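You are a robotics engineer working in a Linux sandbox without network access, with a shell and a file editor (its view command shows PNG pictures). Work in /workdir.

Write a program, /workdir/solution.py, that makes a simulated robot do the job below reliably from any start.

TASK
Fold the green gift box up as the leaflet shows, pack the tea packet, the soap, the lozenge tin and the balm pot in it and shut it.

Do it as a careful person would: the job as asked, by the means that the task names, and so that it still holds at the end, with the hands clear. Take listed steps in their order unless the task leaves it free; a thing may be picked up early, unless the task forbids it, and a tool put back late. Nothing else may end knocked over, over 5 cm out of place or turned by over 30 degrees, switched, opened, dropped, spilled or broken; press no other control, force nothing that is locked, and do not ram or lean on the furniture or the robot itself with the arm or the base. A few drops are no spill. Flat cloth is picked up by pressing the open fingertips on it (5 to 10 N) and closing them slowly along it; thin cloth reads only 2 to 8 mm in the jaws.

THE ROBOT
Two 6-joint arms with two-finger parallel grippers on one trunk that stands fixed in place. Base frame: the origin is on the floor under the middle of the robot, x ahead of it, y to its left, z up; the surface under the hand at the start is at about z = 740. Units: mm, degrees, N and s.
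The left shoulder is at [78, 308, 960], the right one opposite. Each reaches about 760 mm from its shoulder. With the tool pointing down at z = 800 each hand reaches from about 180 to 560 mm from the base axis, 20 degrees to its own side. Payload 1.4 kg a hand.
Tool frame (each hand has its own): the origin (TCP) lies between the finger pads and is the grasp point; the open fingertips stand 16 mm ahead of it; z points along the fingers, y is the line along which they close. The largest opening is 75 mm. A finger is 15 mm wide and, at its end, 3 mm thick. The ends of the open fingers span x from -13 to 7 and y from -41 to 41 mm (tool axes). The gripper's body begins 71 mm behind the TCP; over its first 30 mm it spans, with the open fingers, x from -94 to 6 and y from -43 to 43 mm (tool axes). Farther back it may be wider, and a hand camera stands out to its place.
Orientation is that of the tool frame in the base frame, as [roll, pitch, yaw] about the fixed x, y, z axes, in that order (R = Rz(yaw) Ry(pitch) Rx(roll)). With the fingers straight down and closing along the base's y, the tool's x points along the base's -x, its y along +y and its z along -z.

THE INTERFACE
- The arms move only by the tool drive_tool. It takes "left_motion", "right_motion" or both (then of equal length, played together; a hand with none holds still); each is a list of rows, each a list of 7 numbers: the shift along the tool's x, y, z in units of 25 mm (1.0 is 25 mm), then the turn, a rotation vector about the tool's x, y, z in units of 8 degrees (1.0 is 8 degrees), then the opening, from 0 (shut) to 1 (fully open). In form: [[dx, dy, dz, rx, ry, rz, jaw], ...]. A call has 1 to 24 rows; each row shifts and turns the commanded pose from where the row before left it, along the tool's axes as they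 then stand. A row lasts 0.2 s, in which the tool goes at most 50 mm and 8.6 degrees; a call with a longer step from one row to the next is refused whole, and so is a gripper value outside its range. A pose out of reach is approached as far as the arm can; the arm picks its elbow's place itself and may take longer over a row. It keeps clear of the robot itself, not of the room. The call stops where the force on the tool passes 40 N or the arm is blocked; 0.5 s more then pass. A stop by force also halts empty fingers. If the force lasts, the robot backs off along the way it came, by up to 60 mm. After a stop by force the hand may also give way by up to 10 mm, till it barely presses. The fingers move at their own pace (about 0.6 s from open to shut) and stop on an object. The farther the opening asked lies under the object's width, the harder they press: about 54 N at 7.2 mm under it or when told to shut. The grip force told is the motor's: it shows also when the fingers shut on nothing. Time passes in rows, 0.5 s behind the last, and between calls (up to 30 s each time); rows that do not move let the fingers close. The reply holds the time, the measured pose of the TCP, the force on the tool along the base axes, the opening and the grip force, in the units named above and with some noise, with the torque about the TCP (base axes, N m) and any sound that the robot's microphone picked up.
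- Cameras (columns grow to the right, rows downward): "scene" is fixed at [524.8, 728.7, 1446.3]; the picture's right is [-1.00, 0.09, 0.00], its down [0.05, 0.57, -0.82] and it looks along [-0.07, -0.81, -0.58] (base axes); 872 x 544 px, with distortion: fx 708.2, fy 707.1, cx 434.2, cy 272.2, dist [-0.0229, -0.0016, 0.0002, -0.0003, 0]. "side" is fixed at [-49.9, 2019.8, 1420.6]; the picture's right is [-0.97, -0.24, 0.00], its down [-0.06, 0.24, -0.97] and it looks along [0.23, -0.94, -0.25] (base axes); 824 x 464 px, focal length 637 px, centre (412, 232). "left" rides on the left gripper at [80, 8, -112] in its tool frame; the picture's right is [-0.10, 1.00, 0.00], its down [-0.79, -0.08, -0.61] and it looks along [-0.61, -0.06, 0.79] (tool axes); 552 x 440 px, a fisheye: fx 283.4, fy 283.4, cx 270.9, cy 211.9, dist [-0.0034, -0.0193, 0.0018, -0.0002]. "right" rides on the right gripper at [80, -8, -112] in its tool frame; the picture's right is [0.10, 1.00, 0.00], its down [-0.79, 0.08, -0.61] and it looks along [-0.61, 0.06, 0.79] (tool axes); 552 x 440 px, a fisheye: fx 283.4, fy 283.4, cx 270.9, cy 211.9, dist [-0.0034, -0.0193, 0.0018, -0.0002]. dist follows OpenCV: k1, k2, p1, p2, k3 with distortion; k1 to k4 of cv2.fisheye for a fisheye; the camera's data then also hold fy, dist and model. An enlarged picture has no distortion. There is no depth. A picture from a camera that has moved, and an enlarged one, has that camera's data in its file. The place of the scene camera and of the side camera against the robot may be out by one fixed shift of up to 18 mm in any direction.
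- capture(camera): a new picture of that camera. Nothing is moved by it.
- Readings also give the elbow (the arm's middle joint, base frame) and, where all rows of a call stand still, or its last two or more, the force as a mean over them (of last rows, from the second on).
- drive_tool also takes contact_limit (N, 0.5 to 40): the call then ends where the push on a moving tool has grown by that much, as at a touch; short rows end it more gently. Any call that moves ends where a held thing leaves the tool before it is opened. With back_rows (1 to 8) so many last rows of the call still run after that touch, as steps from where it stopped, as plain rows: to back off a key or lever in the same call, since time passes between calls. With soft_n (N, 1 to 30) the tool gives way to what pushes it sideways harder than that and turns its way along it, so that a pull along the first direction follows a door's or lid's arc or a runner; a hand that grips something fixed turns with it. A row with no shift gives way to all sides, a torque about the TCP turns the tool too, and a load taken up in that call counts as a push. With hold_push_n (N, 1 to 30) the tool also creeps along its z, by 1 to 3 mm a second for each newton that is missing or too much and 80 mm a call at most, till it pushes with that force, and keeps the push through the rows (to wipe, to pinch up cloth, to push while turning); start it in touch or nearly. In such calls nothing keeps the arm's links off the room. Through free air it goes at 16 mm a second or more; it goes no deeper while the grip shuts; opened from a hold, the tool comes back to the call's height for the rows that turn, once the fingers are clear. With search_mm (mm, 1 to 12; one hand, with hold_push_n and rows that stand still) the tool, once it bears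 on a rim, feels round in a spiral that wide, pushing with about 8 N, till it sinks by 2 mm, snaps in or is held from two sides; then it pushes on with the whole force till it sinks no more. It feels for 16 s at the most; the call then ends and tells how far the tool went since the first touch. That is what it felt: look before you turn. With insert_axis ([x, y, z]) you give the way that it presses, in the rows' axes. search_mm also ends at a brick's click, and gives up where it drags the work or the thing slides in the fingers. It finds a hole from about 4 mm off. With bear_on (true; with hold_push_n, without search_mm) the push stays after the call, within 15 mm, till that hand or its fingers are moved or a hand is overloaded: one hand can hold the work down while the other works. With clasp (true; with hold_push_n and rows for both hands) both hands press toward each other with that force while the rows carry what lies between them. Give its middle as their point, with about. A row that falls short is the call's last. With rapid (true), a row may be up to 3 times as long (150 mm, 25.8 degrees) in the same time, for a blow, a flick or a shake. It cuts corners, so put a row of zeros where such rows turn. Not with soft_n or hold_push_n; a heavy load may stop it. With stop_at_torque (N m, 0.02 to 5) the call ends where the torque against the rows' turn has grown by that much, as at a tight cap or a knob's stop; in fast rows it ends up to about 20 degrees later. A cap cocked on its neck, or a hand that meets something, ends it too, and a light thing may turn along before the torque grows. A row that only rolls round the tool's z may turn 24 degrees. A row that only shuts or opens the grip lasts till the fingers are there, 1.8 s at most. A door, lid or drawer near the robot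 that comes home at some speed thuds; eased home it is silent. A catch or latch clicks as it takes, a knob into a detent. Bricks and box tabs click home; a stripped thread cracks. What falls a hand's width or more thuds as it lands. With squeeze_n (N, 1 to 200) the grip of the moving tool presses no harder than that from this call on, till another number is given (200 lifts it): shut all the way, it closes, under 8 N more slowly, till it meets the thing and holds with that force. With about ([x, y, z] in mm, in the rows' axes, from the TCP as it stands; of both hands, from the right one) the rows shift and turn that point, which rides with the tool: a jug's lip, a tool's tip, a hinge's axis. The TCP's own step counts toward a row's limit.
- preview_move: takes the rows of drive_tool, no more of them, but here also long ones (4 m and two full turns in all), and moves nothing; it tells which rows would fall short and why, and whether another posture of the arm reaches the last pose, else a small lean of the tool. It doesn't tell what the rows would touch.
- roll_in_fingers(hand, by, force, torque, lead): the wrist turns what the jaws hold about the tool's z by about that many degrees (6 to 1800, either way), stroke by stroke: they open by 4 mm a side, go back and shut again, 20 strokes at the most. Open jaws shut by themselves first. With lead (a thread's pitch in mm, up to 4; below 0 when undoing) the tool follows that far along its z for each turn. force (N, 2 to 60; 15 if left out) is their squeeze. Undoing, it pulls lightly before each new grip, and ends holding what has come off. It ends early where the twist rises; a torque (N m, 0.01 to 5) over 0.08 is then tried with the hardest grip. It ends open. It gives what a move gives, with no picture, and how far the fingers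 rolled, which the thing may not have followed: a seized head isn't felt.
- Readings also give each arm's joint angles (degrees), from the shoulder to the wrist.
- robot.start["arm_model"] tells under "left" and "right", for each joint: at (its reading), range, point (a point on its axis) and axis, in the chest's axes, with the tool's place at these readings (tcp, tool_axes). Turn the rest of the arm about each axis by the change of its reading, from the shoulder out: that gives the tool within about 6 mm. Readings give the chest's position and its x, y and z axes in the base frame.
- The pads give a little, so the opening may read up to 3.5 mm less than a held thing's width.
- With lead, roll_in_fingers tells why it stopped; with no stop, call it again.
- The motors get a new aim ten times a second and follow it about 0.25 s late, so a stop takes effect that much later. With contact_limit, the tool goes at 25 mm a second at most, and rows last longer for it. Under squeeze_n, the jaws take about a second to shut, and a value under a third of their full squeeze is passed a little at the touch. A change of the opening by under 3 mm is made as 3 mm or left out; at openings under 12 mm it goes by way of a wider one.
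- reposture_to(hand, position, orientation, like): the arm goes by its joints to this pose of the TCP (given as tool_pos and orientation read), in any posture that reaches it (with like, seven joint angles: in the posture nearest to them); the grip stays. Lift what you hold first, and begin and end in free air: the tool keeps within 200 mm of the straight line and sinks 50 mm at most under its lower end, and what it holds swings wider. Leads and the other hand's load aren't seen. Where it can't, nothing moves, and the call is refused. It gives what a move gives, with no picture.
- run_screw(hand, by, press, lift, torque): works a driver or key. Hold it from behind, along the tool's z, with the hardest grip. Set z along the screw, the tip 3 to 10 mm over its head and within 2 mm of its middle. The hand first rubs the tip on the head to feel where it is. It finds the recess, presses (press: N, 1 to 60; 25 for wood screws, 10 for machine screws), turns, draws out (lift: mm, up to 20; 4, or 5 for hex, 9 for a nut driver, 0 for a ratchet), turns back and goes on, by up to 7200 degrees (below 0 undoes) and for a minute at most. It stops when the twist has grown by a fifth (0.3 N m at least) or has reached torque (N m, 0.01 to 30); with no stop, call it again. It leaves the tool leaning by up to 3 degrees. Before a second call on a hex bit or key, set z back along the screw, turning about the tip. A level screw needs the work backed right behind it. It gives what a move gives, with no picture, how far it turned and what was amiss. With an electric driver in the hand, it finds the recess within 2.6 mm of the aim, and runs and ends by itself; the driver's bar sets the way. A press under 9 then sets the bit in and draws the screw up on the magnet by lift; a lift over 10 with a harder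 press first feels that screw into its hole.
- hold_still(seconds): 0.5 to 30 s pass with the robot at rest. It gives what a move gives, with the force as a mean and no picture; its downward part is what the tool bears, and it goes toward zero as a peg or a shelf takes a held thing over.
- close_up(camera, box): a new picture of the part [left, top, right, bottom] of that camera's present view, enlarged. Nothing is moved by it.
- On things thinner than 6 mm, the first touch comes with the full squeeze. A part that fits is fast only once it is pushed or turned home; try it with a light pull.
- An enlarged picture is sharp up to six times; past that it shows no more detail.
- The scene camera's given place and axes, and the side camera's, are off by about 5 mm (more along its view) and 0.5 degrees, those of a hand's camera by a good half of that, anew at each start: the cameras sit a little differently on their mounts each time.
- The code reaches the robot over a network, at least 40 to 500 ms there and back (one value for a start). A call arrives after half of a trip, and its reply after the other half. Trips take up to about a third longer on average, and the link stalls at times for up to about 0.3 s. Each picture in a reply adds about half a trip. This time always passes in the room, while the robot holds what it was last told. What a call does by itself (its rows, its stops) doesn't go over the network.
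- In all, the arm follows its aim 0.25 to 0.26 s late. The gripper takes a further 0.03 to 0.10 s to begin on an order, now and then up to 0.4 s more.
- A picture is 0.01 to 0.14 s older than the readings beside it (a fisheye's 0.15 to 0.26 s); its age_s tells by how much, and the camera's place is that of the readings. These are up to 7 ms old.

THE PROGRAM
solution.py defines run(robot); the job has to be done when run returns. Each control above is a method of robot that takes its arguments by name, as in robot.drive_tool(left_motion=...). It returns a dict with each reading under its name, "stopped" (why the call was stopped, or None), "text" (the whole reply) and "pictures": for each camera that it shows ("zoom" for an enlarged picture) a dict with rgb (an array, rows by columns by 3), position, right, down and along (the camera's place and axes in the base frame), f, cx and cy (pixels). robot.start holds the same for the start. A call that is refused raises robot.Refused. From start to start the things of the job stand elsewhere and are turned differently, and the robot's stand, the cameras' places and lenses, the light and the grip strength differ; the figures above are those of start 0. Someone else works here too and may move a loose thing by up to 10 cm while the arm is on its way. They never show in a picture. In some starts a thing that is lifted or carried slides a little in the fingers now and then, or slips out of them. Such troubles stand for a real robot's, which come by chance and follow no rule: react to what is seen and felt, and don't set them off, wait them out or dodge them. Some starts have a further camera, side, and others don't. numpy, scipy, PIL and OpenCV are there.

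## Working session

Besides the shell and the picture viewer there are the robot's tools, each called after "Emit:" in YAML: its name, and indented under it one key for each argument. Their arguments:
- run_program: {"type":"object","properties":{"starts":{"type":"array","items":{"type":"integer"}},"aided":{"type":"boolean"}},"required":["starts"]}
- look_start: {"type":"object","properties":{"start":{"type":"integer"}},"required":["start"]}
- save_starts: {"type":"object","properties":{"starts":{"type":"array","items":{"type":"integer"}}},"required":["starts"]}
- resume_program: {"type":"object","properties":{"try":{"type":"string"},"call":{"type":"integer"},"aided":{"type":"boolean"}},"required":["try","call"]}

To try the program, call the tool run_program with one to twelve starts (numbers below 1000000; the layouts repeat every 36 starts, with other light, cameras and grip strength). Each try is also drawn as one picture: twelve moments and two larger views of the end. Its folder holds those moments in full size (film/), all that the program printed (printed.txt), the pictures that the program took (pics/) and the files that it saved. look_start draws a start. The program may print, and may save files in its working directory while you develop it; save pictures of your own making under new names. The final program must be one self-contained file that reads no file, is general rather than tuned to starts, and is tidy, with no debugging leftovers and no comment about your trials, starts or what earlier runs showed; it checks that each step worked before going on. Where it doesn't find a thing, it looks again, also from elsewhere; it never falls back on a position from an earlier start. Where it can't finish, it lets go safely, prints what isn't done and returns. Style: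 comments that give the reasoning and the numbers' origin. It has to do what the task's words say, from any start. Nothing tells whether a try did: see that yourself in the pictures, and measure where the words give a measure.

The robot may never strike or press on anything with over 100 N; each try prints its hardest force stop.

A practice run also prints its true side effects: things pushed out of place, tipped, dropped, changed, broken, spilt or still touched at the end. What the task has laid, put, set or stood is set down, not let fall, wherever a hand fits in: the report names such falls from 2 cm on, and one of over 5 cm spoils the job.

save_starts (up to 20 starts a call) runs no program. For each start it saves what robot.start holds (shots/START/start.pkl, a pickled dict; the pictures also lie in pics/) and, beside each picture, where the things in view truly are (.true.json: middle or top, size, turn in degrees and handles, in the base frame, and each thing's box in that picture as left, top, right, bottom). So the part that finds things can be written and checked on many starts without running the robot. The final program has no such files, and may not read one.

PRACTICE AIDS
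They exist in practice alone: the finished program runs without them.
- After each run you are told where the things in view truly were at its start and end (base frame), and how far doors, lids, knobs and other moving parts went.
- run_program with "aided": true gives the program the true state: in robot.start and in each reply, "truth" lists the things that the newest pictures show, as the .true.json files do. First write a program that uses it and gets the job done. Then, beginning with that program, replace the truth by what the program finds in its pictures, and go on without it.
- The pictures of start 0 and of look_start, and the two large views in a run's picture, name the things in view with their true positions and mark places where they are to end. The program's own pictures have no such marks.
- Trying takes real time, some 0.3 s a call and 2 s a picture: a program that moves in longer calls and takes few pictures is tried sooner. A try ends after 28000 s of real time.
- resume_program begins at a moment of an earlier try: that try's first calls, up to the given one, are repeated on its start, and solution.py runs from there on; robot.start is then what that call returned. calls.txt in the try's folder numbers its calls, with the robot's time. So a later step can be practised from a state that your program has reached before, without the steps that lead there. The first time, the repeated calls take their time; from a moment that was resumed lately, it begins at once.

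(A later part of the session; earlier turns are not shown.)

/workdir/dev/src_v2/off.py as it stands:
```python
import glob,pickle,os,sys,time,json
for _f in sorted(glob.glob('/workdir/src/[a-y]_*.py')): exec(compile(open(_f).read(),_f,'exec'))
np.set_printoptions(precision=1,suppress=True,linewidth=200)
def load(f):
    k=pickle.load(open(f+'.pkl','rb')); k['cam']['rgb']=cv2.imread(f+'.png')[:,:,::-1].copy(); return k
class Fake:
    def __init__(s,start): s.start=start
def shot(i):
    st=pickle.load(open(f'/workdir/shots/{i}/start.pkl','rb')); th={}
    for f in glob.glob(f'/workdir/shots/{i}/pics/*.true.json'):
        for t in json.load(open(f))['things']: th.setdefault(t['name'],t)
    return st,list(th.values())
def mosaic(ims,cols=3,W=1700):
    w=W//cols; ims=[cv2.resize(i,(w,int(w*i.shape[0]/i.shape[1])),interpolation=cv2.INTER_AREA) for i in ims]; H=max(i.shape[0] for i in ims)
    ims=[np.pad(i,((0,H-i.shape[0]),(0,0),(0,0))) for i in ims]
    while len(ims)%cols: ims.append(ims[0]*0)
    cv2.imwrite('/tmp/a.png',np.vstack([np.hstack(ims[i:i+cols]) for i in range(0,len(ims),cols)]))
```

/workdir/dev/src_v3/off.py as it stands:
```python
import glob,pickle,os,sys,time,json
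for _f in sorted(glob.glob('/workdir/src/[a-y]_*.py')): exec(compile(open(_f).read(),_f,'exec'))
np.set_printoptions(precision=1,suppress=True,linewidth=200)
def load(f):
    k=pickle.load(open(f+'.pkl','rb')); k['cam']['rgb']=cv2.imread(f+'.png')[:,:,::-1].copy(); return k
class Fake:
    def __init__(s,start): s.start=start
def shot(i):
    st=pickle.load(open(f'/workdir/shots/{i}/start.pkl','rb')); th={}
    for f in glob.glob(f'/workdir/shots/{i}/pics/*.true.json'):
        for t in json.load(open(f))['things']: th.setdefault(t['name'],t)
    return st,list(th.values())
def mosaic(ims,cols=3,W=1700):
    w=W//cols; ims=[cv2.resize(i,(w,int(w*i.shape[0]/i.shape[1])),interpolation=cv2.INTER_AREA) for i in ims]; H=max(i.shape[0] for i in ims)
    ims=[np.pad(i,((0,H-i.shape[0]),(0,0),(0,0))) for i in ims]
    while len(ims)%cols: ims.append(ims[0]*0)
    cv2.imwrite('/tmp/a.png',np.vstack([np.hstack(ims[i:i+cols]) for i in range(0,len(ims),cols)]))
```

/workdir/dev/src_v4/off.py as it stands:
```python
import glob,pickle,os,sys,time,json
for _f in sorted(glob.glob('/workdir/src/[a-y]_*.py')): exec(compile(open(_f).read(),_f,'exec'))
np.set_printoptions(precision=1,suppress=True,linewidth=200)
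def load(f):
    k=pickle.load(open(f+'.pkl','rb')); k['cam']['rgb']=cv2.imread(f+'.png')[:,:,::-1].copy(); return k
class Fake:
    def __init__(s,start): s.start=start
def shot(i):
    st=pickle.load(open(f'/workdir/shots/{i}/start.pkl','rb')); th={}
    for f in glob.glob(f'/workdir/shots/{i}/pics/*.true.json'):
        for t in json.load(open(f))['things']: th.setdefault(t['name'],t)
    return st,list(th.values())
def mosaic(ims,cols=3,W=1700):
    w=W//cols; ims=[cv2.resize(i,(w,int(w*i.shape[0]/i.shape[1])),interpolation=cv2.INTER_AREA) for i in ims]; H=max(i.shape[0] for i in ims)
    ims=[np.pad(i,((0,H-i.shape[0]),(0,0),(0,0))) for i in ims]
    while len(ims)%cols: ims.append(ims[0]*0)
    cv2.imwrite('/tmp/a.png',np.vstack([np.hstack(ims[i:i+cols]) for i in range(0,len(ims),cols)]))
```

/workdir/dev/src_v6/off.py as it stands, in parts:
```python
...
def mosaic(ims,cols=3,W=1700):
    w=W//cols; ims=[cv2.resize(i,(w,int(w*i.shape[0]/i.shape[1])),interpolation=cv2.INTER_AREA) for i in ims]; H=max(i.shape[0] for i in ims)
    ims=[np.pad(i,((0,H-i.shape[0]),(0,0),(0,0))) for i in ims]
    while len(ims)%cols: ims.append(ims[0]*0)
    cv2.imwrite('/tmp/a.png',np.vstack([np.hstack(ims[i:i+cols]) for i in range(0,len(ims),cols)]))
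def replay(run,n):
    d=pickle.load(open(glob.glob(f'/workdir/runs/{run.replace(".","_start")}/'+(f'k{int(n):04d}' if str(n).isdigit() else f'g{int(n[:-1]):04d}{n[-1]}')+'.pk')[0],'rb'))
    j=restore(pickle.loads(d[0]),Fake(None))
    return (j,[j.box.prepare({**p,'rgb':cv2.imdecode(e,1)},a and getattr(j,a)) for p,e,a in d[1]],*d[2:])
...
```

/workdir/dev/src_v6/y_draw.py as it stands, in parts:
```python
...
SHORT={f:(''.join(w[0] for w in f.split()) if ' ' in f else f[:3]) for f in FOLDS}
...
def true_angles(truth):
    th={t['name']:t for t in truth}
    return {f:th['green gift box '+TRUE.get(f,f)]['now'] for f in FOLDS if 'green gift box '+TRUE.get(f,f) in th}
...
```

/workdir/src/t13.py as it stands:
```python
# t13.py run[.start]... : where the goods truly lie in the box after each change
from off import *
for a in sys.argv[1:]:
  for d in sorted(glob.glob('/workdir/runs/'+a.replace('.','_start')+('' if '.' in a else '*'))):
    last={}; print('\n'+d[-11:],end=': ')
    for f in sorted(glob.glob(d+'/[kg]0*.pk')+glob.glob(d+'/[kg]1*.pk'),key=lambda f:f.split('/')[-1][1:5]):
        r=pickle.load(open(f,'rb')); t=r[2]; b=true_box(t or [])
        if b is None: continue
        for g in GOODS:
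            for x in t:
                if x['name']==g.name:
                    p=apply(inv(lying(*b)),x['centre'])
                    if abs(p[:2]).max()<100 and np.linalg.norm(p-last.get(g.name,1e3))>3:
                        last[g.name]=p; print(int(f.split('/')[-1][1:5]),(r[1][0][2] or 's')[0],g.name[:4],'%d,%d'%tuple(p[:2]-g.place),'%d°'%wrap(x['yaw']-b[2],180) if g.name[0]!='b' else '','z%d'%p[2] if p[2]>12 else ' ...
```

Emit:
run_program:
  starts: [74,57,58,59,60,61]
  aided: true

```text
start 74: the program ran to its end; ended at 1119 s after 711 calls; force stops 2, the hardest at 40 N; side effects: none; picture: runs/071_start74/film.png
truly, at the start (base frame, mm): green gift box middle [470.0, -248.0, 741.0], turned 151.0 degrees; tea packet middle [397.0, 56.0, 758.0], turned -82.0 degrees; green gift box inside top [469.0, -250.0, 742.0], turned 151.0 degrees; soap middle [387.0, 151.0, 758.0], turned -82.0 degrees; lozenge tin middle [471.0, 160.0, 757.0], turned -82.0 degrees; balm pot middle [481.0, 64.0, 757.0], turned -84.0 degrees; green gift box right side middle [373.0, -195.0, 741.0], turned to 0.0 degrees (shut 90.0, open 0.0); green gift box right back ear middle [326.0, -282.0, 741.0], turned to 0.0 degrees (shut 90.0, open 0.0); green gift box right front ear middle [423.0, -106.0, 741.0], turned to -0.0 degrees (shut 90.0, open 0.0); green gift box back wall middle [422.0, -336.0, 741.0], turned to -0.0 degrees (shut 90.0, open 0.0); green gift box front wall middle [518.0, -161.0, 741.0], turned to -0.0 degrees (shut 90.0, open 0.0); green gift box wall top middle [531.0, -137.0, 741.0], turned to -0.0 degrees (shut 90.0, open 0.0); green gift box right lid wing middle [286.0, -374.0, 741.0], turned to 0.0 degrees (shut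 90.0, open 0.0); green gift box inner wall middle [544.0, -113.0, 741.0], turned to -0.0 degrees (shut 90.0, open 0.0); green gift box lid middle [376.0, -420.0, 741.0], turned to -0.0 degrees (shut 90.0, open 0.0); green gift box left side middle [567.0, -302.0, 741.0], turned to -0.0 degrees (shut 90.0, open 0.0)
truly, at the end (base frame, mm): green gift box middle [414.0, -117.0, 741.0], turned -175.0 degrees; tea packet middle [385.0, -151.0, 752.0], turned -175.0 degrees; green gift box inside top [414.0, -118.0, 742.0], turned -175.0 degrees; lozenge tin middle [379.0, -94.0, 751.0], turned 5.0 degrees; green gift box right back ear middle [361.0, -195.0, 765.0], turned to 89.6 degrees (shut 90.0, open 0.0); green gift box back wall middle [421.0, -193.0, 766.0], turned to 87.6 degrees (shut 90.0, open 0.0); green gift box left back ear middle [480.0, -184.0, 766.0], turned to 90.0 degrees (shut 90.0, open 0.0); green gift box right lid wing middle [335.0, -128.0, 768.0], turned to 96.3 degrees (shut 90.0, open 0.0); green gift box right side middle [328.0, -124.0, 766.0], turned to 90.1 degrees (shut 90.0, open 0.0); green gift box lid middle [415.0, -123.0, 787.0], turned to 94.6 degrees (shut 90.0, open 0.0); goods board middle [434.0, 108.0, 744.0], turned -84.0 degrees; yellow t-shirt middle [617.0, 220.0, 774.0], its own corners (two of the hem, then the upper outer ends) [[556.0, 212.0, 742.0], [613.0, 223.0, 741.0], [659.0, 131.0, 741.0], [566.0, 286.0, 741.0]], the middle of its top edge [701.0, 214.0, 742.0], 19% lying open; green gift box left lid wing middle [497.0, -114.0, 768.0], turned to 87.9 degrees (shut 90.0, open 0.0); green gift box left side middle [500.0, -110.0, 766.0], turned to 89.6 degrees (shut 90.0, open 0.0); green gift box right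 front ear middle [351.0, -49.0, 765.0], turned to 89.6 degrees (shut 90.0, open 0.0); green gift box wall top middle [408.0, -44.0, 790.0], turned to 84.8 degrees (shut 90.0, open 0.0)
truly, parts that move: green gift box right side turns from 90 (shut) to 0 (open) degrees: 0 at the start, 0 to 142.6 on the way, 90.1 at the end; green gift box right back ear turns from 90 (shut) to 0 (open) degrees: 0 at the start, -12.1 to 159.8 on the way, 89.6 at the end; green gift box right front ear turns from 90 (shut) to 0 (open) degrees: -0 at the start, -12.1 to 160.7 on the way, 89.6 at the end; green gift box back wall turns from 90 (shut) to 0 (open) degrees: -0 at the start, -0.5 to 90.5 on the way, 87.6 at the end; green gift box front wall turns from 90 (shut) to 0 (open) degrees: -0 at the start, -0.1 to 98 on the way, 89.4 at the end; green gift box wall top turns from 90 (shut) to 0 (open) degrees: -0 at the start, -0 to 102.9 on the way, 84.8 at the end; green gift box right lid wing turns from 90 (shut) to 0 (open) degrees: 0 at the start, 0 to 172 on the way, 96.3 at the end; green gift box inner wall turns from 90 (shut) to 0 (open) degrees: -0 at the start, -0.1 to 108.3 on the way, 94.3 at the end

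start 57: the program ran to its end; ended at 1395 s after 815 calls; force stops 0; side effects: gift board was pushed out of place; picture: runs/071_start57/film.png
truly, at the start (base frame, mm): green gift box middle [465.0, -195.0, 741.0], turned 159.0 degrees; tea packet middle [421.0, 52.0, 758.0], turned -83.0 degrees; green gift box inside top [464.0, -197.0, 742.0], turned 159.0 degrees; soap middle [412.0, 148.0, 758.0], turned -83.0 degrees; lozenge tin middle [496.0, 155.0, 757.0], turned -83.0 degrees; balm pot middle [505.0, 59.0, 757.0], turned -85.0 degrees; green gift box right side middle [361.0, -156.0, 741.0], turned to 0.0 degrees (shut 90.0, open 0.0); green gift box right back ear middle [326.0, -249.0, 741.0], turned to 0.0 degrees (shut 90.0, open 0.0); green gift box right front ear middle [398.0, -61.0, 741.0], turned to -0.0 degrees (shut 90.0, open 0.0); green gift box back wall middle [429.0, -289.0, 741.0], turned to -0.0 degrees (shut 90.0, open 0.0); green gift box front wall middle [501.0, -102.0, 741.0], turned to -0.0 degrees (shut 90.0, open 0.0); green gift box right lid wing middle [299.0, -345.0, 741.0], turned to 0.0 degrees (shut 90.0, open 0.0); green gift box wall top middle [510.0, -77.0, 741.0], turned to -0.0 degrees (shut 90.0, open 0.0); green gift box lid middle [395.0, -378.0, 741.0], turned to 0.0 degrees (shut 90.0, open 0.0); green gift box inner wall middle [520.0, -52.0, 741.0], turned to -0.0 degrees (shut 90.0, open 0.0); green gift box left side middle [568.0, -235.0, 741.0], turned to 0.0 degrees (shut 90.0, open 0.0)
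truly, at the end (base frame, mm): green gift box middle [397.0, -15.0, 741.0], turned 174.0 degrees; tea packet middle [344.0, -37.0, 752.0], turned 171.0 degrees; green gift box inside top [397.0, -17.0, 742.0], turned 174.0 degrees; soap middle [431.0, 9.0, 752.0], turned -3.0 degrees; lozenge tin middle [346.0, 27.0, 751.0], turned -10.0 degrees; balm pot middle [437.0, -43.0, 752.0], turned 113.0 degrees; goods board middle [456.0, 173.0, 744.0], turned -92.0 degrees; green gift box right front ear middle [347.0, 63.0, 766.0], turned to 89.6 degrees (shut 90.0, open 0.0); green gift box lid middle [388.0, -102.0, 848.0], turned to 52.8 degrees (shut 90.0, open 0.0); green gift box wall top middle [404.0, 57.0, 790.0], turned to 85.8 degrees (shut 90.0, open 0.0); green gift box front wall middle [405.0, 60.0, 766.0], turned to 89.4 degrees (shut 90.0, open 0.0); green gift box right lid wing middle [310.0, -75.0, 847.0], turned to 96.0 degrees (shut 90.0, open 0.0); green gift box lid flap middle [391.0, -71.0, 933.0], turned to 23.4 degrees (shut 90.0, open 0.0); green gift box inner wall middle [404.0, 54.0, 766.0], turned to 93.3 degrees (shut 90.0, open 0.0); green gift box back wall middle [388.0, -105.0, 760.0], turned to 52.1 degrees (shut 90.0, open 0.0); green gift box left front ear middle [462.0, 52.0, 766.0], turned to 89.6 degrees (shut 90.0, open 0.0)
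truly, parts that move: green gift box right side turns from 90 (shut) to 0 (open) degrees: 0 at the start, 0 to 142.6 on the way, 89.1 at the end; green gift box right back ear turns from 90 (shut) to 0 (open) degrees: 0 at the start, -14 to 159 on the way, 94.9 at the end; green gift box right front ear turns from 90 (shut) to 0 (open) degrees: -0 at the start, -14 to 158.4 on the way, 89.6 at the end; green gift box back wall turns from 90 (shut) to 0 (open) degrees: -0 at the start, -0.3 to 90.5 on the way, 52.1 at the end; green gift box front wall turns from 90 (shut) to 0 (open) degrees: -0 at the start, -0.1 to 90.6 on the way, 89.4 at the end; green gift box right lid wing turns from 90 (shut) to 0 (open) degrees: 0 at the start, 0 to 172 on the way, 96 at the end; green gift box wall top turns from 90 (shut) to 0 (open) degrees: -0 at the start, -0 to 104.6 on the way, 85.8 at the end; green gift box lid turns from 90 (shut) to 0 (open) degrees: 0 at the start, -1.2 to 88.1 on the way, 52.8 at the end

start 58: the program ran to its end; ended at 1160 s after 729 calls; force stops 0; side effects: none; picture: runs/071_start58/film.png
truly, at the start (base frame, mm): green gift box middle [503.0, -239.0, 741.0], turned -146.0 degrees; tea packet middle [466.0, 39.0, 758.0], turned -94.0 degrees; green gift box inside top [504.0, -240.0, 742.0], turned -146.0 degrees; soap middle [476.0, 135.0, 758.0], turned -94.0 degrees; lozenge tin middle [560.0, 126.0, 757.0], turned -94.0 degrees; balm pot middle [550.0, 31.0, 757.0], turned -96.0 degrees; green gift box right front ear middle [354.0, -215.0, 741.0], turned to -0.0 degrees (shut 90.0, open 0.0); green gift box wall top middle [432.0, -133.0, 741.0], turned to -0.0 degrees (shut 90.0, open 0.0);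 green gift box inner wall middle [417.0, -111.0, 741.0], turned to -0.0 degrees (shut 90.0, open 0.0); green gift box front wall middle [447.0, -156.0, 741.0], turned to -0.0 degrees (shut 90.0, open 0.0); green gift box right side middle [411.0, -300.0, 741.0], turned to 0.0 degrees (shut 90.0, open 0.0); green gift box left front ear middle [538.0, -93.0, 741.0], turned to -0.0 degrees (shut 90.0, open 0.0); green gift box right back ear middle [466.0, -383.0, 741.0], turned to 0.0 degrees (shut 90.0, open 0.0); green gift box left side middle [595.0, -177.0, 741.0], turned to 0.0 degrees (shut 90.0, open 0.0); green gift box back wall middle [558.0, -322.0, 741.0], turned to -0.0 degrees (shut 90.0, open 0.0); goods board middle [513.0, 83.0, 744.0], turned -96.0 degrees
truly, at the end (base frame, mm): green gift box middle [431.0, -121.0, 741.0], turned 176.0 degrees; tea packet middle [393.0, -150.0, 752.0], turned 175.0 degrees; green gift box inside top [431.0, -122.0, 742.0], turned 176.0 degrees; soap middle [464.0, -98.0, 752.0], turned -4.0 degrees; lozenge tin middle [391.0, -89.0, 751.0], turned -4.0 degrees; balm pot middle [461.0, -156.0, 752.0], turned -135.0 degrees; green gift box right back ear middle [367.0, -190.0, 765.0], turned to 89.8 degrees (shut 90.0, open 0.0); green gift box back wall middle [427.0, -197.0, 766.0], turned to 87.6 degrees (shut 90.0, open 0.0); green gift box left back ear middle [487.0, -197.0, 765.0], turned to 89.6 degrees (shut 90.0, open 0.0); green gift box right lid wing middle [351.0, -119.0, 769.0], turned to 96.6 degrees (shut 90.0, open 0.0); green gift box lid middle [431.0, -127.0, 787.0], turned to 94.3 degrees (shut 90.0, open 0.0); green gift box right side middle [345.0, -115.0, 766.0], turned to 90.2 degrees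 (shut 90.0, open 0.0); goods board middle [513.0, 82.0, 744.0], turned -96.0 degrees; green gift box left lid wing middle [511.0, -129.0, 769.0], turned to 96.5 degrees (shut 90.0, open 0.0); green gift box left side middle [518.0, -126.0, 766.0], turned to 89.7 degrees (shut 90.0, open 0.0); green gift box right front ear middle [379.0, -44.0, 765.0], turned to 89.6 degrees (shut 90.0, open 0.0)
truly, parts that move: green gift box right front ear turns from 90 (shut) to 0 (open) degrees: -0 at the start, -8.9 to 160.6 on the way, 89.6 at the end; green gift box wall top turns from 90 (shut) to 0 (open) degrees: -0 at the start, -0 to 100.3 on the way, 84.6 at the end; green gift box inner wall turns from 90 (shut) to 0 (open) degrees: -0 at the start, -0 to 107.6 on the way, 94.5 at the end; green gift box front wall turns from 90 (shut) to 0 (open) degrees: -0 at the start, -0.1 to 98 on the way, 89.4 at the end; green gift box right side turns from 90 (shut) to 0 (open) degrees: 0 at the start, 0 to 140.1 on the way, 90.2 at the end; green gift box left front ear turns from 90 (shut) to 0 (open) degrees: -0 at the start, -11.6 to 162.2 on the way, 89.6 at the end; green gift box right back ear turns from 90 (shut) to 0 (open) degrees: 0 at the start, -8.9 to 160.6 on the way, 89.8 at the end; green gift box left side turns from 90 (shut) to 0 (open) degrees: 0 at the start, 0 to 141.4 on the way, 89.7 at the end

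start 59: the program ran to its end; ended at 1456 s after 859 calls; force stops 0; side effects: none; picture: runs/071_start59/film.png
truly, at the start (base frame, mm): green gift box middle [466.0, -237.0, 741.0], turned 171.0 degrees; tea packet middle [422.0, 7.0, 758.0], turned -91.0 degrees; green gift box inside top [466.0, -239.0, 742.0], turned 171.0 degrees; soap middle [428.0, 103.0, 758.0], turned -91.0 degrees; lozenge tin middle [512.0, 98.0, 757.0], turned -91.0 degrees; balm pot middle [506.0, 2.0, 757.0], turned -93.0 degrees; green gift box right front ear middle [374.0, -119.0, 741.0], turned to -0.0 degrees (shut 90.0, open 0.0); green gift box right side middle [357.0, -219.0, 741.0], turned to 0.0 degrees (shut 90.0, open 0.0); green gift box front wall middle [482.0, -138.0, 741.0], turned to -0.0 degrees (shut 90.0, open 0.0); green gift box wall top middle [487.0, -112.0, 741.0], turned to -0.0 degrees (shut 90.0, open 0.0); green gift box right back ear middle [341.0, -317.0, 741.0], turned to 0.0 degrees (shut 90.0, open 0.0); green gift box inner wall middle [491.0, -85.0, 741.0], turned to -0.0 degrees (shut 90.0, open 0.0); goods board middle [467.0, 52.0, 744.0], turned -93.0 degrees; green gift box back wall middle [450.0, -336.0, 741.0], turned to -0.0 degrees (shut 90.0, open 0.0); green gift box left front ear middle [591.0, -155.0, 741.0], turned to -0.0 degrees (shut 90.0, open 0.0); green gift box right lid wing middle [334.0, -417.0, 741.0], turned to 0.0 degrees (shut 90.0, open 0.0)
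truly, at the end (base frame, mm): green gift box middle [395.0, -107.0, 741.0], turned 175.0 degrees; tea packet middle [399.0, -106.0, 752.0], turned 172.0 degrees; green gift box inside top [395.0, -109.0, 742.0], turned 175.0 degrees; soap middle [452.0, -66.0, 752.0], turned 176.0 degrees; lozenge tin middle [390.0, -61.0, 751.0], turned -5.0 degrees; balm pot middle [457.0, -111.0, 752.0], turned -158.0 degrees; green gift box wall top middle [401.0, -35.0, 790.0], turned to 82.6 degrees (shut 90.0, open 0.0); green gift box inner wall middle [401.0, -38.0, 767.0], turned to 96.5 degrees (shut 90.0, open 0.0); green gift box front wall middle [402.0, -32.0, 766.0], turned to 89.5 degrees (shut 90.0, open 0.0); green gift box right front ear middle [344.0, -30.0, 766.0], turned to 89.6 degrees (shut 90.0, open 0.0); green gift box left front ear middle [459.0, -40.0, 766.0], turned to 89.9 degrees (shut 90.0, open 0.0); green gift box right side middle [309.0, -100.0, 766.0], turned to 89.7 degrees (shut 90.0, open 0.0); green gift box left side middle [481.0, -115.0, 766.0], turned to 88.7 degrees (shut 90.0, open 0.0); green gift box right back ear middle [329.0, -171.0, 765.0], turned to 96.6 degrees (shut 90.0, open 0.0); green gift box lid flap middle [381.0, -269.0, 913.0], turned to 77.6 degrees (shut 90.0, open 0.0); green gift box left back ear middle [449.0, -184.0, 766.0], turned to 92.5 degrees (shut 90.0, open 0.0)
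truly, parts that move: green gift box right front ear turns from 90 (shut) to 0 (open) degrees: -0 at the start, -18 to 159.1 on the way, 89.6 at the end; green gift box right side turns from 90 (shut) to 0 (open) degrees: 0 at the start, 0 to 143.8 on the way, 89.7 at the end; green gift box front wall turns from 90 (shut) to 0 (open) degrees: -0 at the start, -0.1 to 103.8 on the way, 89.5 at the end; green gift box wall top turns from 90 (shut) to 0 (open) degrees: -0 at the start, -0 to 98.4 on the way, 82.6 at the end; green gift box right back ear turns from 90 (shut) to 0 (open) degrees: 0 at the start, -18 to 161.4 on the way, 96.6 at the end; green gift box inner wall turns from 90 (shut) to 0 (open) degrees: -0 at the start, -0 to 108.6 on the way, 96.5 at the end; green gift box back wall turns from 90 (shut) to 0 (open) degrees: -0 at the start, -0.4 to 91 on the way, 73.7 at the end; green gift box left front ear turns from 90 (shut) to 0 (open) degrees: -0 at the start, -4.6 to 161.4 on the way, 89.9 at the end

start 60: the program ran to its end; ended at 1492 s after 846 calls; force stops 1, the hardest at 41 N; side effects: none; picture: runs/071_start60/film.png
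truly, at the start (base frame, mm): green gift box middle [485.0, -245.0, 741.0], turned -158.0 degrees; tea packet middle [447.0, 50.0, 758.0], turned -92.0 degrees; green gift box inside top [485.0, -246.0, 742.0], turned -158.0 degrees; soap middle [453.0, 146.0, 758.0], turned -92.0 degrees; lozenge tin middle [537.0, 140.0, 757.0], turned -92.0 degrees; balm pot middle [531.0, 45.0, 757.0], turned -94.0 degrees; green gift box right front ear middle [344.0, -192.0, 741.0], turned to -0.0 degrees (shut 90.0, open 0.0); green gift box inner wall middle [427.0, -102.0, 741.0], turned to -0.0 degrees (shut 90.0, open 0.0); green gift box wall top middle [437.0, -127.0, 741.0], turned to -0.0 degrees (shut 90.0, open 0.0); green gift box front wall middle [447.0, -152.0, 741.0], turned to -0.0 degrees (shut 90.0, open 0.0); green gift box right side middle [382.0, -287.0, 741.0], turned to 0.0 degrees (shut 90.0, open 0.0); green gift box left front ear middle [548.0, -109.0, 741.0], turned to -0.0 degrees (shut 90.0, open 0.0); green gift box right back ear middle [420.0, -378.0, 741.0], turned to 0.0 degrees (shut 90.0, open 0.0); green gift box back wall middle [522.0, -337.0, 741.0], turned to -0.0 degrees (shut 90.0, open 0.0); green gift box left side middle [587.0, -203.0, 741.0], turned to 0.0 degrees (shut 90.0, open 0.0); goods board middle [492.0, 95.0, 744.0], turned -94.0 degrees
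truly, at the end (base frame, mm): green gift box middle [434.0, -185.0, 741.0], turned -178.0 degrees; tea packet middle [404.0, -216.0, 752.0], turned -179.0 degrees; green gift box inside top [434.0, -186.0, 742.0], turned -178.0 degrees; soap middle [462.0, -155.0, 752.0], turned 2.0 degrees; lozenge tin middle [399.0, -154.0, 751.0], turned 1.0 degrees; balm pot middle [474.0, -215.0, 752.0], turned -136.0 degrees; green gift box right back ear middle [376.0, -259.0, 765.0], turned to 89.4 degrees (shut 90.0, open 0.0); green gift box back wall middle [436.0, -261.0, 766.0], turned to 87.6 degrees (shut 90.0, open 0.0); green gift box right lid wing middle [354.0, -191.0, 768.0], turned to 96.8 degrees (shut 90.0, open 0.0); green gift box right side middle [348.0, -187.0, 766.0], turned to 90.0 degrees (shut 90.0, open 0.0); green gift box lid middle [434.0, -191.0, 787.0], turned to 94.9 degrees (shut 90.0, open 0.0); green gift box left back ear middle [495.0, -256.0, 765.0], turned to 89.5 degrees (shut 90.0, open 0.0); green gift box left lid wing middle [515.0, -186.0, 768.0], turned to 94.8 degrees (shut 90.0, open 0.0); green gift box right front ear middle [375.0, -113.0, 765.0], turned to 89.6 degrees (shut 90.0, open 0.0); green gift box left side middle [520.0, -182.0, 766.0], turned to 91.1 degrees (shut 90.0, open 0.0); green gift box wall top middle [432.0, -112.0, 790.0], turned to 83.6 degrees (shut 90.0, open 0.0)
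truly, parts that move: green gift box right front ear turns from 90 (shut) to 0 (open) degrees: -0 at the start, -11.1 to 160.6 on the way, 89.6 at the end; green gift box inner wall turns from 90 (shut) to 0 (open) degrees: -0 at the start, -0 to 108.4 on the way, 95.5 at the end; green gift box wall top turns from 90 (shut) to 0 (open) degrees: -0 at the start, -0 to 104.4 on the way, 83.6 at the end; green gift box front wall turns from 90 (shut) to 0 (open) degrees: -0 at the start, -0.1 to 98.8 on the way, 89.5 at the end; green gift box right side turns from 90 (shut) to 0 (open) degrees: 0 at the start, 0 to 141.4 on the way, 90 at the end; green gift box left front ear turns from 90 (shut) to 0 (open) degrees: -0 at the start, -17 to 161.9 on the way, 89.6 at the end; green gift box right back ear turns from 90 (shut) to 0 (open) degrees: 0 at the start, -11.1 to 161.3 on the way, 89.4 at the end; green gift box back wall turns from 90 (shut) to 0 (open) degrees: -0 at the start, -0.2 to 90.6 on the way, 87.6 at the end

start 61: the program ran to its end; ended at 1205 s after 767 calls; force stops 0; side effects: none; picture: runs/071_start61/film.png
truly, at the start (base frame, mm): green gift box middle [424.0, -193.0, 741.0], turned -171.0 degrees; tea packet middle [394.0, 82.0, 758.0], turned -92.0 degrees; green gift box inside top [425.0, -194.0, 742.0], turned -171.0 degrees; soap middle [400.0, 178.0, 758.0], turned -92.0 degrees; lozenge tin middle [484.0, 173.0, 757.0], turned -92.0 degrees; balm pot middle [478.0, 77.0, 757.0], turned -94.0 degrees; goods board middle [439.0, 128.0, 744.0], turned -94.0 degrees; green gift box right front ear middle [299.0, -109.0, 741.0], turned to -0.0 degrees (shut 90.0, open 0.0); green gift box right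 side middle [315.0, -210.0, 741.0], turned to 0.0 degrees (shut 90.0, open 0.0); green gift box wall top middle [405.0, -67.0, 741.0], turned to -0.0 degrees (shut 90.0, open 0.0); green gift box front wall middle [409.0, -94.0, 741.0], turned to -0.0 degrees (shut 90.0, open 0.0); green gift box inner wall middle [401.0, -41.0, 741.0], turned to -0.0 degrees (shut 90.0, open 0.0); green gift box right back ear middle [331.0, -308.0, 741.0], turned to 0.0 degrees (shut 90.0, open 0.0); green gift box left front ear middle [518.0, -75.0, 741.0], turned to -0.0 degrees (shut 90.0, open 0.0); green gift box back wall middle [440.0, -291.0, 741.0], turned to -0.0 degrees (shut 90.0, open 0.0); green gift box left side middle [534.0, -175.0, 741.0], turned to 0.0 degrees (shut 90.0, open 0.0)
truly, at the end (base frame, mm): green gift box middle [414.0, -141.0, 741.0], turned 168.0 degrees; tea packet middle [375.0, -166.0, 752.0], turned 168.0 degrees; green gift box inside top [413.0, -143.0, 742.0], turned 168.0 degrees; soap middle [451.0, -121.0, 752.0], turned -11.0 degrees; lozenge tin middle [385.0, -105.0, 751.0], turned -11.0 degrees; balm pot middle [443.0, -182.0, 752.0], turned -143.0 degrees; green gift box right back ear middle [340.0, -200.0, 765.0], turned to 89.4 degrees (shut 90.0, open 0.0); green gift box back wall middle [398.0, -216.0, 766.0], turned to 87.6 degrees (shut 90.0, open 0.0); green gift box left back ear middle [457.0, -225.0, 765.0], turned to 89.4 degrees (shut 90.0, open 0.0); goods board middle [439.0, 128.0, 744.0], turned -94.0 degrees; green gift box lid middle [412.0, -147.0, 787.0], turned to 94.9 degrees (shut 90.0, open 0.0); green gift box right lid wing middle [334.0, -129.0, 768.0], turned to 96.2 degrees (shut 90.0, open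 0.0); green gift box right side middle [329.0, -124.0, 766.0], turned to 89.6 degrees (shut 90.0, open 0.0); green gift box left lid wing middle [492.0, -161.0, 768.0], turned to 95.4 degrees (shut 90.0, open 0.0); green gift box left side middle [498.0, -159.0, 766.0], turned to 89.6 degrees (shut 90.0, open 0.0); yellow t-shirt middle [665.0, 219.0, 774.0], its own corners (two of the hem, then the upper outer ends) [[604.0, 215.0, 742.0], [662.0, 222.0, 741.0], [702.0, 127.0, 741.0], [620.0, 288.0, 741.0]], the middle of its top edge [749.0, 207.0, 742.0], 19% lying open
truly, parts that move: green gift box right front ear turns from 90 (shut) to 0 (open) degrees: -0 at the start, -11.7 to 159.4 on the way, 89.6 at the end; green gift box right side turns from 90 (shut) to 0 (open) degrees: 0 at the start, 0 to 141.5 on the way, 89.6 at the end; green gift box wall top turns from 90 (shut) to 0 (open) degrees: -0 at the start, -0 to 102.2 on the way, 84.3 at the end; green gift box front wall turns from 90 (shut) to 0 (open) degrees: -0 at the start, -0.1 to 102.5 on the way, 89.4 at the end; green gift box inner wall turns from 90 (shut) to 0 (open) degrees: -0 at the start, -0 to 108 on the way, 94.8 at the end; green gift box right back ear turns from 90 (shut) to 0 (open) degrees: 0 at the start, -11.6 to 160.6 on the way, 89.4 at the end; green gift box left front ear turns from 90 (shut) to 0 (open) degrees: -0 at the start, -3.7 to 160.8 on the way, 89.6 at the end; green gift box back wall turns from 90 (shut) to 0 (open) degrees: -0 at the start, -0.3 to 90.5 on the way, 87.6 at the end
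```

```bash
cd /workdir/src && sed -i "s/if not re.search('ERR|FAILED|PLACE',l) or/if not re.search('ERR.*:-?\\\\d\\\\d|FAILED',l) or/" lg && ./lg; python3 t13.py 071
```

```text
== 071_start57; 22 room 1 273 -573 644 -7; >435,-287,158; 22 rs p22 p41 p73 f84; 82 ls p12 p30 p67 f85; 135 fold_ear rfe rfe:89; >396,-287,171; 148 fold_ear lfe lfe:92; 176 fold_ear rbe rbe:95; 187 fold_ear lbe lbe:93; 201 inn p14 p27 p51; 238 crease_top top:57 inn:48 lbe:91; 286 land3 r[2,-57,5] lag[-2,-2,2] F[-0,-1,3] w75/0 e111; 290 pinch18 r[6,-131,-4] lag[-6,20,2] F[2,3,27] w74/0 e110; 292 pinch20 r[6,-129,-2] lag[-6,20,1] F[3,2,25] w66/8 e110 top:63; 294 pinch31 r[5,-78,2] lag[-5,18,-1] F[2,-5,22] w46/13 e123 fro:43 top:90 inn:34 rs:77 rfe:129 ls:77 lfe:130; 296 pinch39 r[1,-63,105] lag[-1,4,-2] F[7,3,0] w75/0 e103 fro:18 top:62 inn:36 rfe:90 lfe:92; 280 fro p= p39(rs:79)(ls:80); >377,-217,180; 359 NOTE heard: click, click; 367 press_tabs fro:89 top:84 inn:95 rs:89 ls:89 lfe:90 TAB -68.8 -0.35; 310 roll_front TAB -68.8 -0.35; >375,-144,195; 378 rw p6 p30 p74 f98; 441 lw p27 p70 f97; 481 tuc p28 p57; 506 crease_back bac:32; 520 pack tea packet rbe:89; 546 pack soap; 570 pack lozenge tin; 592 pack lozenge tin; 613 pack balm pot !! the balm pot is not between the fingers; >378,-155,263; 626 pack balm pot lbe:84; >370,-108,192; 718 look ls 107/138 382 -107 192 ERR tuc:27; 671 shut_lid tuc:32; 752 look ls FAILED 0/0 383 -108 192 ERR tuc:28 PLACE [358.6 -11.1 185.9]; 718 shut_lid lid:54 tuc:31 lw:86; 757 look r 187/212 365 -8 186 ERR rw:20; 754 carry 390,-104,181 !! the box is not as it was seen before; 754 shut_lid !! the box is not as it was seen before; >385,-104,181; 812 look ls FAILED 0/0 394 -102 182 ERR tuc:7 rw:18 PLACE [397. -15.4 174.1]; 814 look ls 86/112 405 -13 175 ERR lid:42 tuc:62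 rw:18; 764 shut_lid tuc:23; end 815 1395.0 real 2467

== 071_start58; 22 room 2 329 -616 730 -45; 22 rs p19 p30 p67 f82; >477,-280,213; 70 ls p15 p33 p68 f84; >470,-295,211; 134 fold_ear rfe rfe:90; 160 fold_ear lfe lfe:92; 174 fold_ear rbe rbe:96; >458,-252,167; 187 fold_ear lbe lbe:93; 210 inn p5 p18 p27 p49; 262 crease_top top:54 inn:54 rbe:95 lbe:92; 306 land3 r[-3,-61,9] lag[3,1,-2] F[-1,0,2] w74/0 e91; 309 pinch18 r[4,-133,-7] lag[-4,21,6] F[-2,-1,24] w74/0 e93; 311 pinch20 r[4,-127,-7] lag[-4,18,5] F[-2,-5,23] w63/8 e93 top:64; 313 pinch31 r[3,-74,-3] lag[-3,14,4] F[-1,-7,18] w45/11 e110 fro:42 top:89 inn:43 rs:77 rfe:131 ls:78 lfe:133; 315 pinch39 r[2,-61,104] lag[-2,2,-0] F[8,4,-1] w75/0 e86 fro:17 top:57 rfe:91 lfe:92; 302 fro p= p28; 344 look rs 375/405 470 -304 170 ERR inn:-12; 330 fro p52(rs:80)(ls:80); >445,-173,185; 396 NOTE heard: click, click; 404 press_tabs fro:89 top:84 inn:95 rs:89 rfe:90 ls:90 lfe:90 TAB -68.9 -0.28; 344 roll_front TAB -68.9 -0.28; >616,-243,115; 414 rw p28 p74 f97; 463 lw p28 p69 f97; >605,-229,138; 500 tuc p28 p52; >585,-246,158; 539 crease_back bac:30; >433,-124,178; 563 pack tea packet rbe:86; 596 pack soap; 623 pack lozenge tin; 650 pack lozenge tin; 673 pack balm pot; 693 shut_lid lid:94 tuc:85; end 729 1160.3 real 2165

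== 071_start59; 22 room -7 274 -553 637 2; >441,-260,172; 22 rs p20 p35 p74 f85; 81 ls p4 p22 p66 f81; 134 fold_ear rfe rfe:89; 149 fold_ear lfe lfe:91; 162 fold_ear rbe rbe:97; 176 fold_ear lbe lbe:93; 192 inn p11 p22 p40 p50; 245 crease_top top:50 inn:56 rbe:95 lbe:91; 294 land3 r[1,-60,4] lag[-1,1,2] F[-1,0,3] w75/0 e109; 299 pinch18 r[4,-133,-3] lag[-4,21,1] F[0,2,24] w75/0 e110; 301 pinch20 r[3,-126,-3] lag[-3,18,1] F[-0,-2,22] w60/9 e110 top:63; 303 pinch31 r[3,-75,2] lag[-3,15,-1] F[-3,-6,20] w45/11 e125 fro:41 top:90 inn:44 rs:78 rfe:133 ls:76 lfe:131; 305 pinch39 r[-0,-61,107] lag[0,2,-4] F[3,2,-1] w74/0 e103 fro:16 top:56 inn:46 rfe:90 lfe:91; 307 look rs 285/328 417 -312 168 ERR lfe:-13; 287 fro p= p28; 333 look rs 235/258 416 -323 168 ERR top:11 inn:-10 lfe:-16; 319 fro p56(rs:76); 343 look rs 282/322 370 -226 178 ERR inn:-14 lfe:-18; >368,-226,178; 388 NOTE heard: click, click; 394 look ls 380/444 377 -226 178 ERR top:-23 inn:32 rs:-5 rbe:5 lfe:-5; 397 look r 106/154 376 -226 178 ERR top:-22 inn:31 rbe:5; 405 look rs 295/359 376 -226 178 ERR top:-19 inn:31; 395 press_tabs fro:90 top:83 inn:96 rs:89 ls:89 lfe:90 TAB -68.9 -0.17; 333 roll_front TAB -68.9 -0.17; 405 rw p22 p68 f98; 443 lw p28 p73 f97; 474 tuc p25 p61; 499 crease_back bac:32; >377,-187,166; 511 pack tea packet rbe:86; 547 pack soap !! the soap is not between the fingers; 560 pack soap; 593 pack lozenge tin; 616 pack balm pot; >377,-165,180; 685 look ls FAILED 0/0 379 -165 180 ERR bac:-39 lid:-28 tuc:-7 rbe:-10 PLACE [ 256.3 -323.1 171.3]; 687 look ls FAILED 0/0 379 -165 180 ERR bac:-39 lid:-28 tuc:-7 rbe:-10 PLACE [ 256.6 -323.1 171.4]; 694 look rs FAILED 0/0 379 -165 180 ERR tuc:-6 PLACE [ 271.1 -323.6 190.9]; 697 look rs FAILED 0/0 379 -165 180 ERR tuc:-6 PLACE [ 271.1 -323.6 190.9]; 640 shut_lid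 !! the box had to be searched for; >377,-171,181; 751 look ls FAILED 0/0 379 -171 181 ERR bac:-34 lid:-8 PLACE [ 249.1 -329.1 171.4]; 753 look ls FAILED 0/0 379 -171 181 ERR bac:-34 lid:-8 PLACE [ 249.3 -329.3 171.6]; 760 look rs 192/270 267 -333 194 ERR tuc:-45 lw:26; 707 shut_lid !! the box had to be searched for; >383,-169,179; 814 look ls FAILED 0/0 385 -169 179 PLACE [ 403.9 -113.1 175.2]; 767 shut_lid tuc:78 rbe:97 lbe:92; 819 look r 141/168 406 -114 175 ERR bac:-11 lid:18 tuc:-9; >380,-162,181; 859 look ls 369/441 397 -110 175 ERR rbe:-89; 816 shut_lid; TROUBLE it did not come right in 4 tries; end 859 1454.9 real 2566

== 071_start60; 22 room 3 307 -645 670 -39; 22 rs p18 p30 p72 f83; >455,-242,201; 72 ls p17 p34 p72 f86; 139 fold_ear rfe rfe:90; 152 fold_ear lfe lfe:92; 164 fold_ear rbe rbe:97; >439,-262,186; 178 fold_ear lbe lbe:95; 205 inn p9 p20 p32 p47; 257 crease_top top:58; 306 land3 r[1,-61,9] lag[-1,2,-3] F[1,0,2] w75/0 e109; 310 pinch18 r[5,-136,-5] lag[-5,24,4] F[-1,2,22] w75/0 e109; 312 pinch20 r[4,-127,-5] lag[-4,19,4] F[2,-1,23] w58/10 e109 top:80; 314 pinch31 r[1,-75,-1] lag[-1,16,2] F[2,-6,21] w46/11 e100 fro:44 top:89 inn:38 rs:77 rfe:132 ls:79 lfe:134; 316 pinch39 r[-3,-61,105] lag[3,1,-1] F[2,1,-2] w75/0 e100 fro:18 top:62 inn:40 rs:76 rfe:92 ls:77 lfe:92; 299 fro p= p30; 345 look rs 230/248 468 -324 189 ERR top:10; 333 fro p54(rs:77); 347 look r 129/137 468 -324 189 ERR top:10 inn:-10; 357 look rs 249/288 421 -182 183 ERR inn:-13; >432,-181,184; 386 NOTE stopped in row 5 (left hand): at 41 N J 56 65 56 41 123 55; 345 roll_front !! stopped in row 5 (left hand): the force on th; 433 NOTE heard: click, click; 440 press_tabs fro:90 top:83 inn:96 rs:89 rfe:90 ls:91 lfe:90 TAB -68.9 -0.18; 393 roll_front TAB -68.9 -0.18; >431,-129,197; 451 rw p25 p72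 f98; 497 lw p18 p70 f98; 536 tuc p9 p30; >436,-129,189; 564 tuc p56; 591 crease_back bac:32; >412,-116,183; 602 pack tea packet rbe:88; 636 pack soap; 664 pack soap; 688 pack lozenge tin; 714 pack balm pot lbe:92; 738 shut_lid lid:95 tuc:85; 774 shut_lid; 807 shut_lid; end 846 1491.9 real 2665

== 071_start61; 22 room 1 272 -570 587 18; 22 rs p19 p33 p72; >426,-187,184; 58 rs f83; 83 ls p8 p24 p63 f80; 130 fold_ear rfe rfe:89; 143 fold_ear lfe lfe:91; 156 fold_ear rbe rbe:96; 170 fold_ear lbe lbe:94; 184 inn p9 p21 p41 p49; 237 crease_top top:55 inn:52 rbe:95 lbe:92; 281 land3 r[0,-59,8] lag[-0,-0,-1] F[1,-1,2] w75/0 e109; 283 pinch18 r[5,-134,-4] lag[-5,22,2] F[3,4,26] w75/0 e110; 285 pinch20 r[6,-129,-3] lag[-6,20,2] F[1,1,25] w63/7 e110 top:65; 287 pinch31 r[3,-76,1] lag[-3,16,-0] F[-1,-5,21] w48/9 e118 fro:45 top:87 inn:46 rs:76 rfe:136 ls:75 lfe:135; 289 pinch39 r[1,-64,103] lag[-1,5,0] F[7,2,-1] w75/0 e103 fro:18 top:60 rfe:90 lfe:91; 276 fro p= p28; >430,-235,185; 305 fro p56(rs:77); >423,-196,184; 351 look l 99/104 426 -187 185 ERR inn:-10; 381 NOTE heard: click, click; 387 look ls 388/421 429 -188 184 ERR top:-24 inn:33; 390 look r 112/153 429 -188 184 ERR top:-23 inn:33 lfe:-9; 388 press_tabs fro:90 top:83 inn:96 rs:89 ls:89 lfe:90 TAB -68.8 -0.19; 329 roll_front TAB -68.8 -0.19; 401 rw p26 p71 f97; 439 lw p11 p36 p77 f97; 492 tuc p26 p54; 517 crease_back bac:32; >410,-119,169; 529 pack tea packet rbe:88; 567 pack soap; 592 pack soap; 617 pack lozenge tin; 642 pack lozenge tin; 673 pack balm pot lbe:88; 728 look ls 255/286 408 -107 168 ERR tuc:-26; 696 shut_lid lid:95 tuc:85; 739 look l 127/145 409 -107 168 ERR bac:-5 tuc:-25; 728 shut_lid; end 767 1204.9 real 2250

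== 071_start74; 22 room 5 224 -648 617 -41; 22 rs p8; 42 NOTE stopped in row 9 (right hand): at 40 N J 14 51 84 61 70 -53; 36 pinch rs !! stopped in row 9 (right hand): the force on t; 49 rs p30; >445,-252,152; 61 rs p67 f84; 98 ls p18 p32 p62 f84; 148 fold_ear rfe rfe:89; >415,-266,167; 160 fold_ear lfe lfe:92; 186 fold_ear rbe rbe:96; 198 fold_ear lbe lbe:92; 212 inn p8 p19 p29 p50; 278 NOTE stopped in row 4 (right hand): at 40 N J 19 35 110 13 93 17; 268 crease_top !! stopped in row 4 (right hand): the force on t; 285 crease_top top:53 inn:54 lbe:90; 331 land3 r[1,-59,6] lag[-1,-1,1] F[0,0,2] w74/0 e114; 336 pinch18 r[4,-133,-5] lag[-4,21,3] F[-0,1,23] w74/0 e114; 338 pinch20 r[5,-128,-5] lag[-5,19,3] F[-1,-3,21] w65/6 e114 top:65; 340 pinch31 r[1,-74,-0] lag[-1,14,1] F[-0,-8,18] w46/11 e119 fro:42 top:89 inn:43 rs:78 rfe:134 ls:78 lfe:134; 342 pinch39 r[-2,-62,107] lag[2,3,-4] F[2,2,-1] w75/0 e106 fro:17 top:59 inn:45 rfe:91 lfe:92; 326 fro p= p33 p53; >385,-202,178; 389 look l 109/118 375 -206 179 ERR inn:-10; 421 NOTE heard: click, click; 428 press_tabs fro:89 top:83 inn:96 rs:89 ls:89 lfe:90 TAB -68.9 -0.20; 370 roll_front TAB -68.9 -0.20; >431,-176,185; 441 rw p27 p66 f97; 494 lw p25 p66 f96; 534 tuc p26 p59; 557 crease_back bac:31; >441,-131,176; 570 pack tea packet rbe:89; 597 pack soap; 619 pack lozenge tin; 644 pack balm pot; >419,-123,185; 710 look ls 349/429 401 -121 185 ERR tuc:-15 lw:-5; 665 shut_lid top:85 inn:94 lid:95 tuc:85 lw:88; end 711 1118.7 real 2119

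071_start57: 534 r tea  0,-2 0° z110; 544 r tea  3,0 0° ; 559 l soap -3,-1 0° z102; 568 l soap -1,1 0° ; 582 l loze -9,1 0° z98; 590 l loze -7,2 0° ; 605 r loze 5,-2 0° z103; 611 r loze 4,-1 1° ; 657 l balm 2,4  z103; 669 l balm 4,0  ; 752 l tea  22,-4 -3° ; 752 l soap 3,-4 2° ; 752 l loze 20,-10 -3° ; 752 l balm 0,-7  ; 
071_start58: 588 r tea  10,-1 0° z104; 594 r tea  8,0 0° ; 611 l soap 0,-2 0° z103; 621 l soap 2,0 0° ; 639 l loze -7,-3 0° z105; 648 l loze -11,7 0° z21; 664 r loze 15,-2 1° z108; 671 r loze 9,0 0° ; 685 r balm 10,1  z103; 691 r balm 8,1  ; 
071_start59: 538 r tea  2,-1 0° z108; 545 r tea  3,1 0° ; 579 r soap 5,2 0° z101; 591 r soap 5,0 0° ; 607 l loze 1,0 0° z90; 614 l loze -1,1 0° ; 632 r balm 4,0  z107; 638 r balm 4,0  ; 685 l tea  -39,-20 -7° z60; 685 l soap -16,-12 0° z30; 685 l loze -30,-13 -3° z59; 685 l balm -18,-17  z32; 694 r tea  -33,-21 -5° ; 694 r soap -20,-12 0° ; 694 r loze -27,-16 -1° ; 694 r balm -20,-20  ; 751 l tea  -37,-34 -2° z62; 751 l soap -13,-21 0° z30; 751 l loze -30,-21 0° z60; 751 l balm -16,-35  z31; 760 r tea  -33,-32 -3° ; 760 r soap -20,-22 0° ; 760 r loze -28,-20 0° ; 760 r balm -20,-34  ; 814 l loze -25,-18 0° ; 
071_start60: 628 r tea  1,-1 1° z104; 634 r tea  2,2 0° ; 651 l soap -22,0 0° z87; 662 l soap -20,-3 0° ; 677 r soap 3,0 0° z102; 686 r soap 4,-1 0° ; 703 l loze 2,0 -1° z106; 712 l loze 1,0 0° ; 726 r balm -1,-2  z102; 736 r balm 1,1  ; 
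071_start61: 555 r tea  4,-1 0° z108; 565 r tea  5,1 -1° ; 581 l soap -22,0 0° z89; 590 l soap -18,3 0° ; 606 r soap 6,0 0° z100; 615 r soap 2,-1 0° ; 631 l loze -6,0 0° z102; 640 l loze -8,3 0° z21; 659 r loze 5,1 0° z108; 671 r loze 1,-2 0° ; 688 r balm 3,-1  z105; 694 r balm 3,2  ; 
071_start74: 589 r tea  4,-3 0° z104; 595 r tea  3,0 0° ; 608 r soap 7,1 0° z103; 617 r soap 4,3 0° ; 632 l loze 2,0 0° z96; 642 l loze 0,1 0° ; 657 r balm -2,0  z106; 663 r balm -1,0  ; 679 r soap 5,0 0° ; /workdir/src/./lg:16: SyntaxWarning: invalid escape sequence '\d'
  if not re.search('ERR.*:-?\d\d|FAILED',l) or ('FAILED' not in l and key in seen): continue
```

```bash
cd /workdir/src && sed -i "s/re.search('ERR\.\*/re.search(r'ERR.*/" lg; python3 - <<'E'
from off import *
ims=[]
for r,n in (('071.59',685),('071.57',718)):
    j,ps,t,*_=replay(r,n); print(n,{SHORT[k]:v for k,v in true_angles(t).items()},j.right.width)
    ims+=[np.uint8(p.rgb[:,:,::-1]) for p in ps]
j,ps,t=replay('071.59',687); ims.append(np.uint8(ps[1].rgb[:,:,::-1]))
mosaic(ims,3,1500)
E
./l2 071.59 640 690 | cut -c1-150;./l2 071.57 671 720 | cut -c1-150; ls ../runs/071_start59/film
```

```text
685 {'bac': 70.0, 'lid': 28.6, 'tuc': 69.8, 'rs': 89.7, 'rbe': 96.1, 'rw': 97.2, 'ls': 88.7, 'lbe': 92.3, 'lw': 77.7} 74.9
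718 {'fro': 89.4, 'top': 85.6, 'inn': 93.5, 'tuc': 32.2, 'rs': 89.5, 'rfe': 89.6, 'rw': 97.5, 'ls': 89.1, 'lfe': 89.6} 72.8

== 071_start59
640  look balm pot 30 [0.56, 0.66, 0.42] [ 3.2 -1.5] 0
642  look r  118/126 380 -185 167  
653  look rs  271/294 379 -165 180  
640 carry 379,-161,181 | 377 -165 180
661  look l  142/151 379 -165 180  
685  look ls FAILED 0/0 379 -165 180  ERR bac:-39 lid:-28 tuc:-7 rbe:-10 PLACE [ 256.3 -323.1  171.3] 
687  look ls FAILED 0/0 379 -165 180  ERR bac:-39 lid:-28 tuc:-7 rbe:-10 PLACE [ 256.6 -323.1  171.4] 
640 shut_lid !! the box had to be searched for
TROUBLE it did not come right in 4 tries
end 859 1454.9 real 2566

== 071_start57
671  look balm pot 30 [0.74, 0.78, 0.52] [8.7 0.8] 0
674  look r  124/141 388 -153 262  
684  look rs  269/297 379 -107 192  
671 carry 376,-104,192 | 370 -108 192
692  look l  102/107 380 -107 192  
718  look ls  107/138 382 -107 192  ERR tuc:27 
671 shut_lid | 373 -111 191 tuc:32
718 shut_lid | 359 -11 186 lid:54 tuc:31 lw:86
end 815 1395.0 real 2467
00_0s.png
01_46s.png
02_83s.png
03_146s.png
04_237s.png
05_374s.png
06_519s.png
07_714s.png
08_881s.png
09_1041s.png
10_1221s.png
11_1456s.png
```

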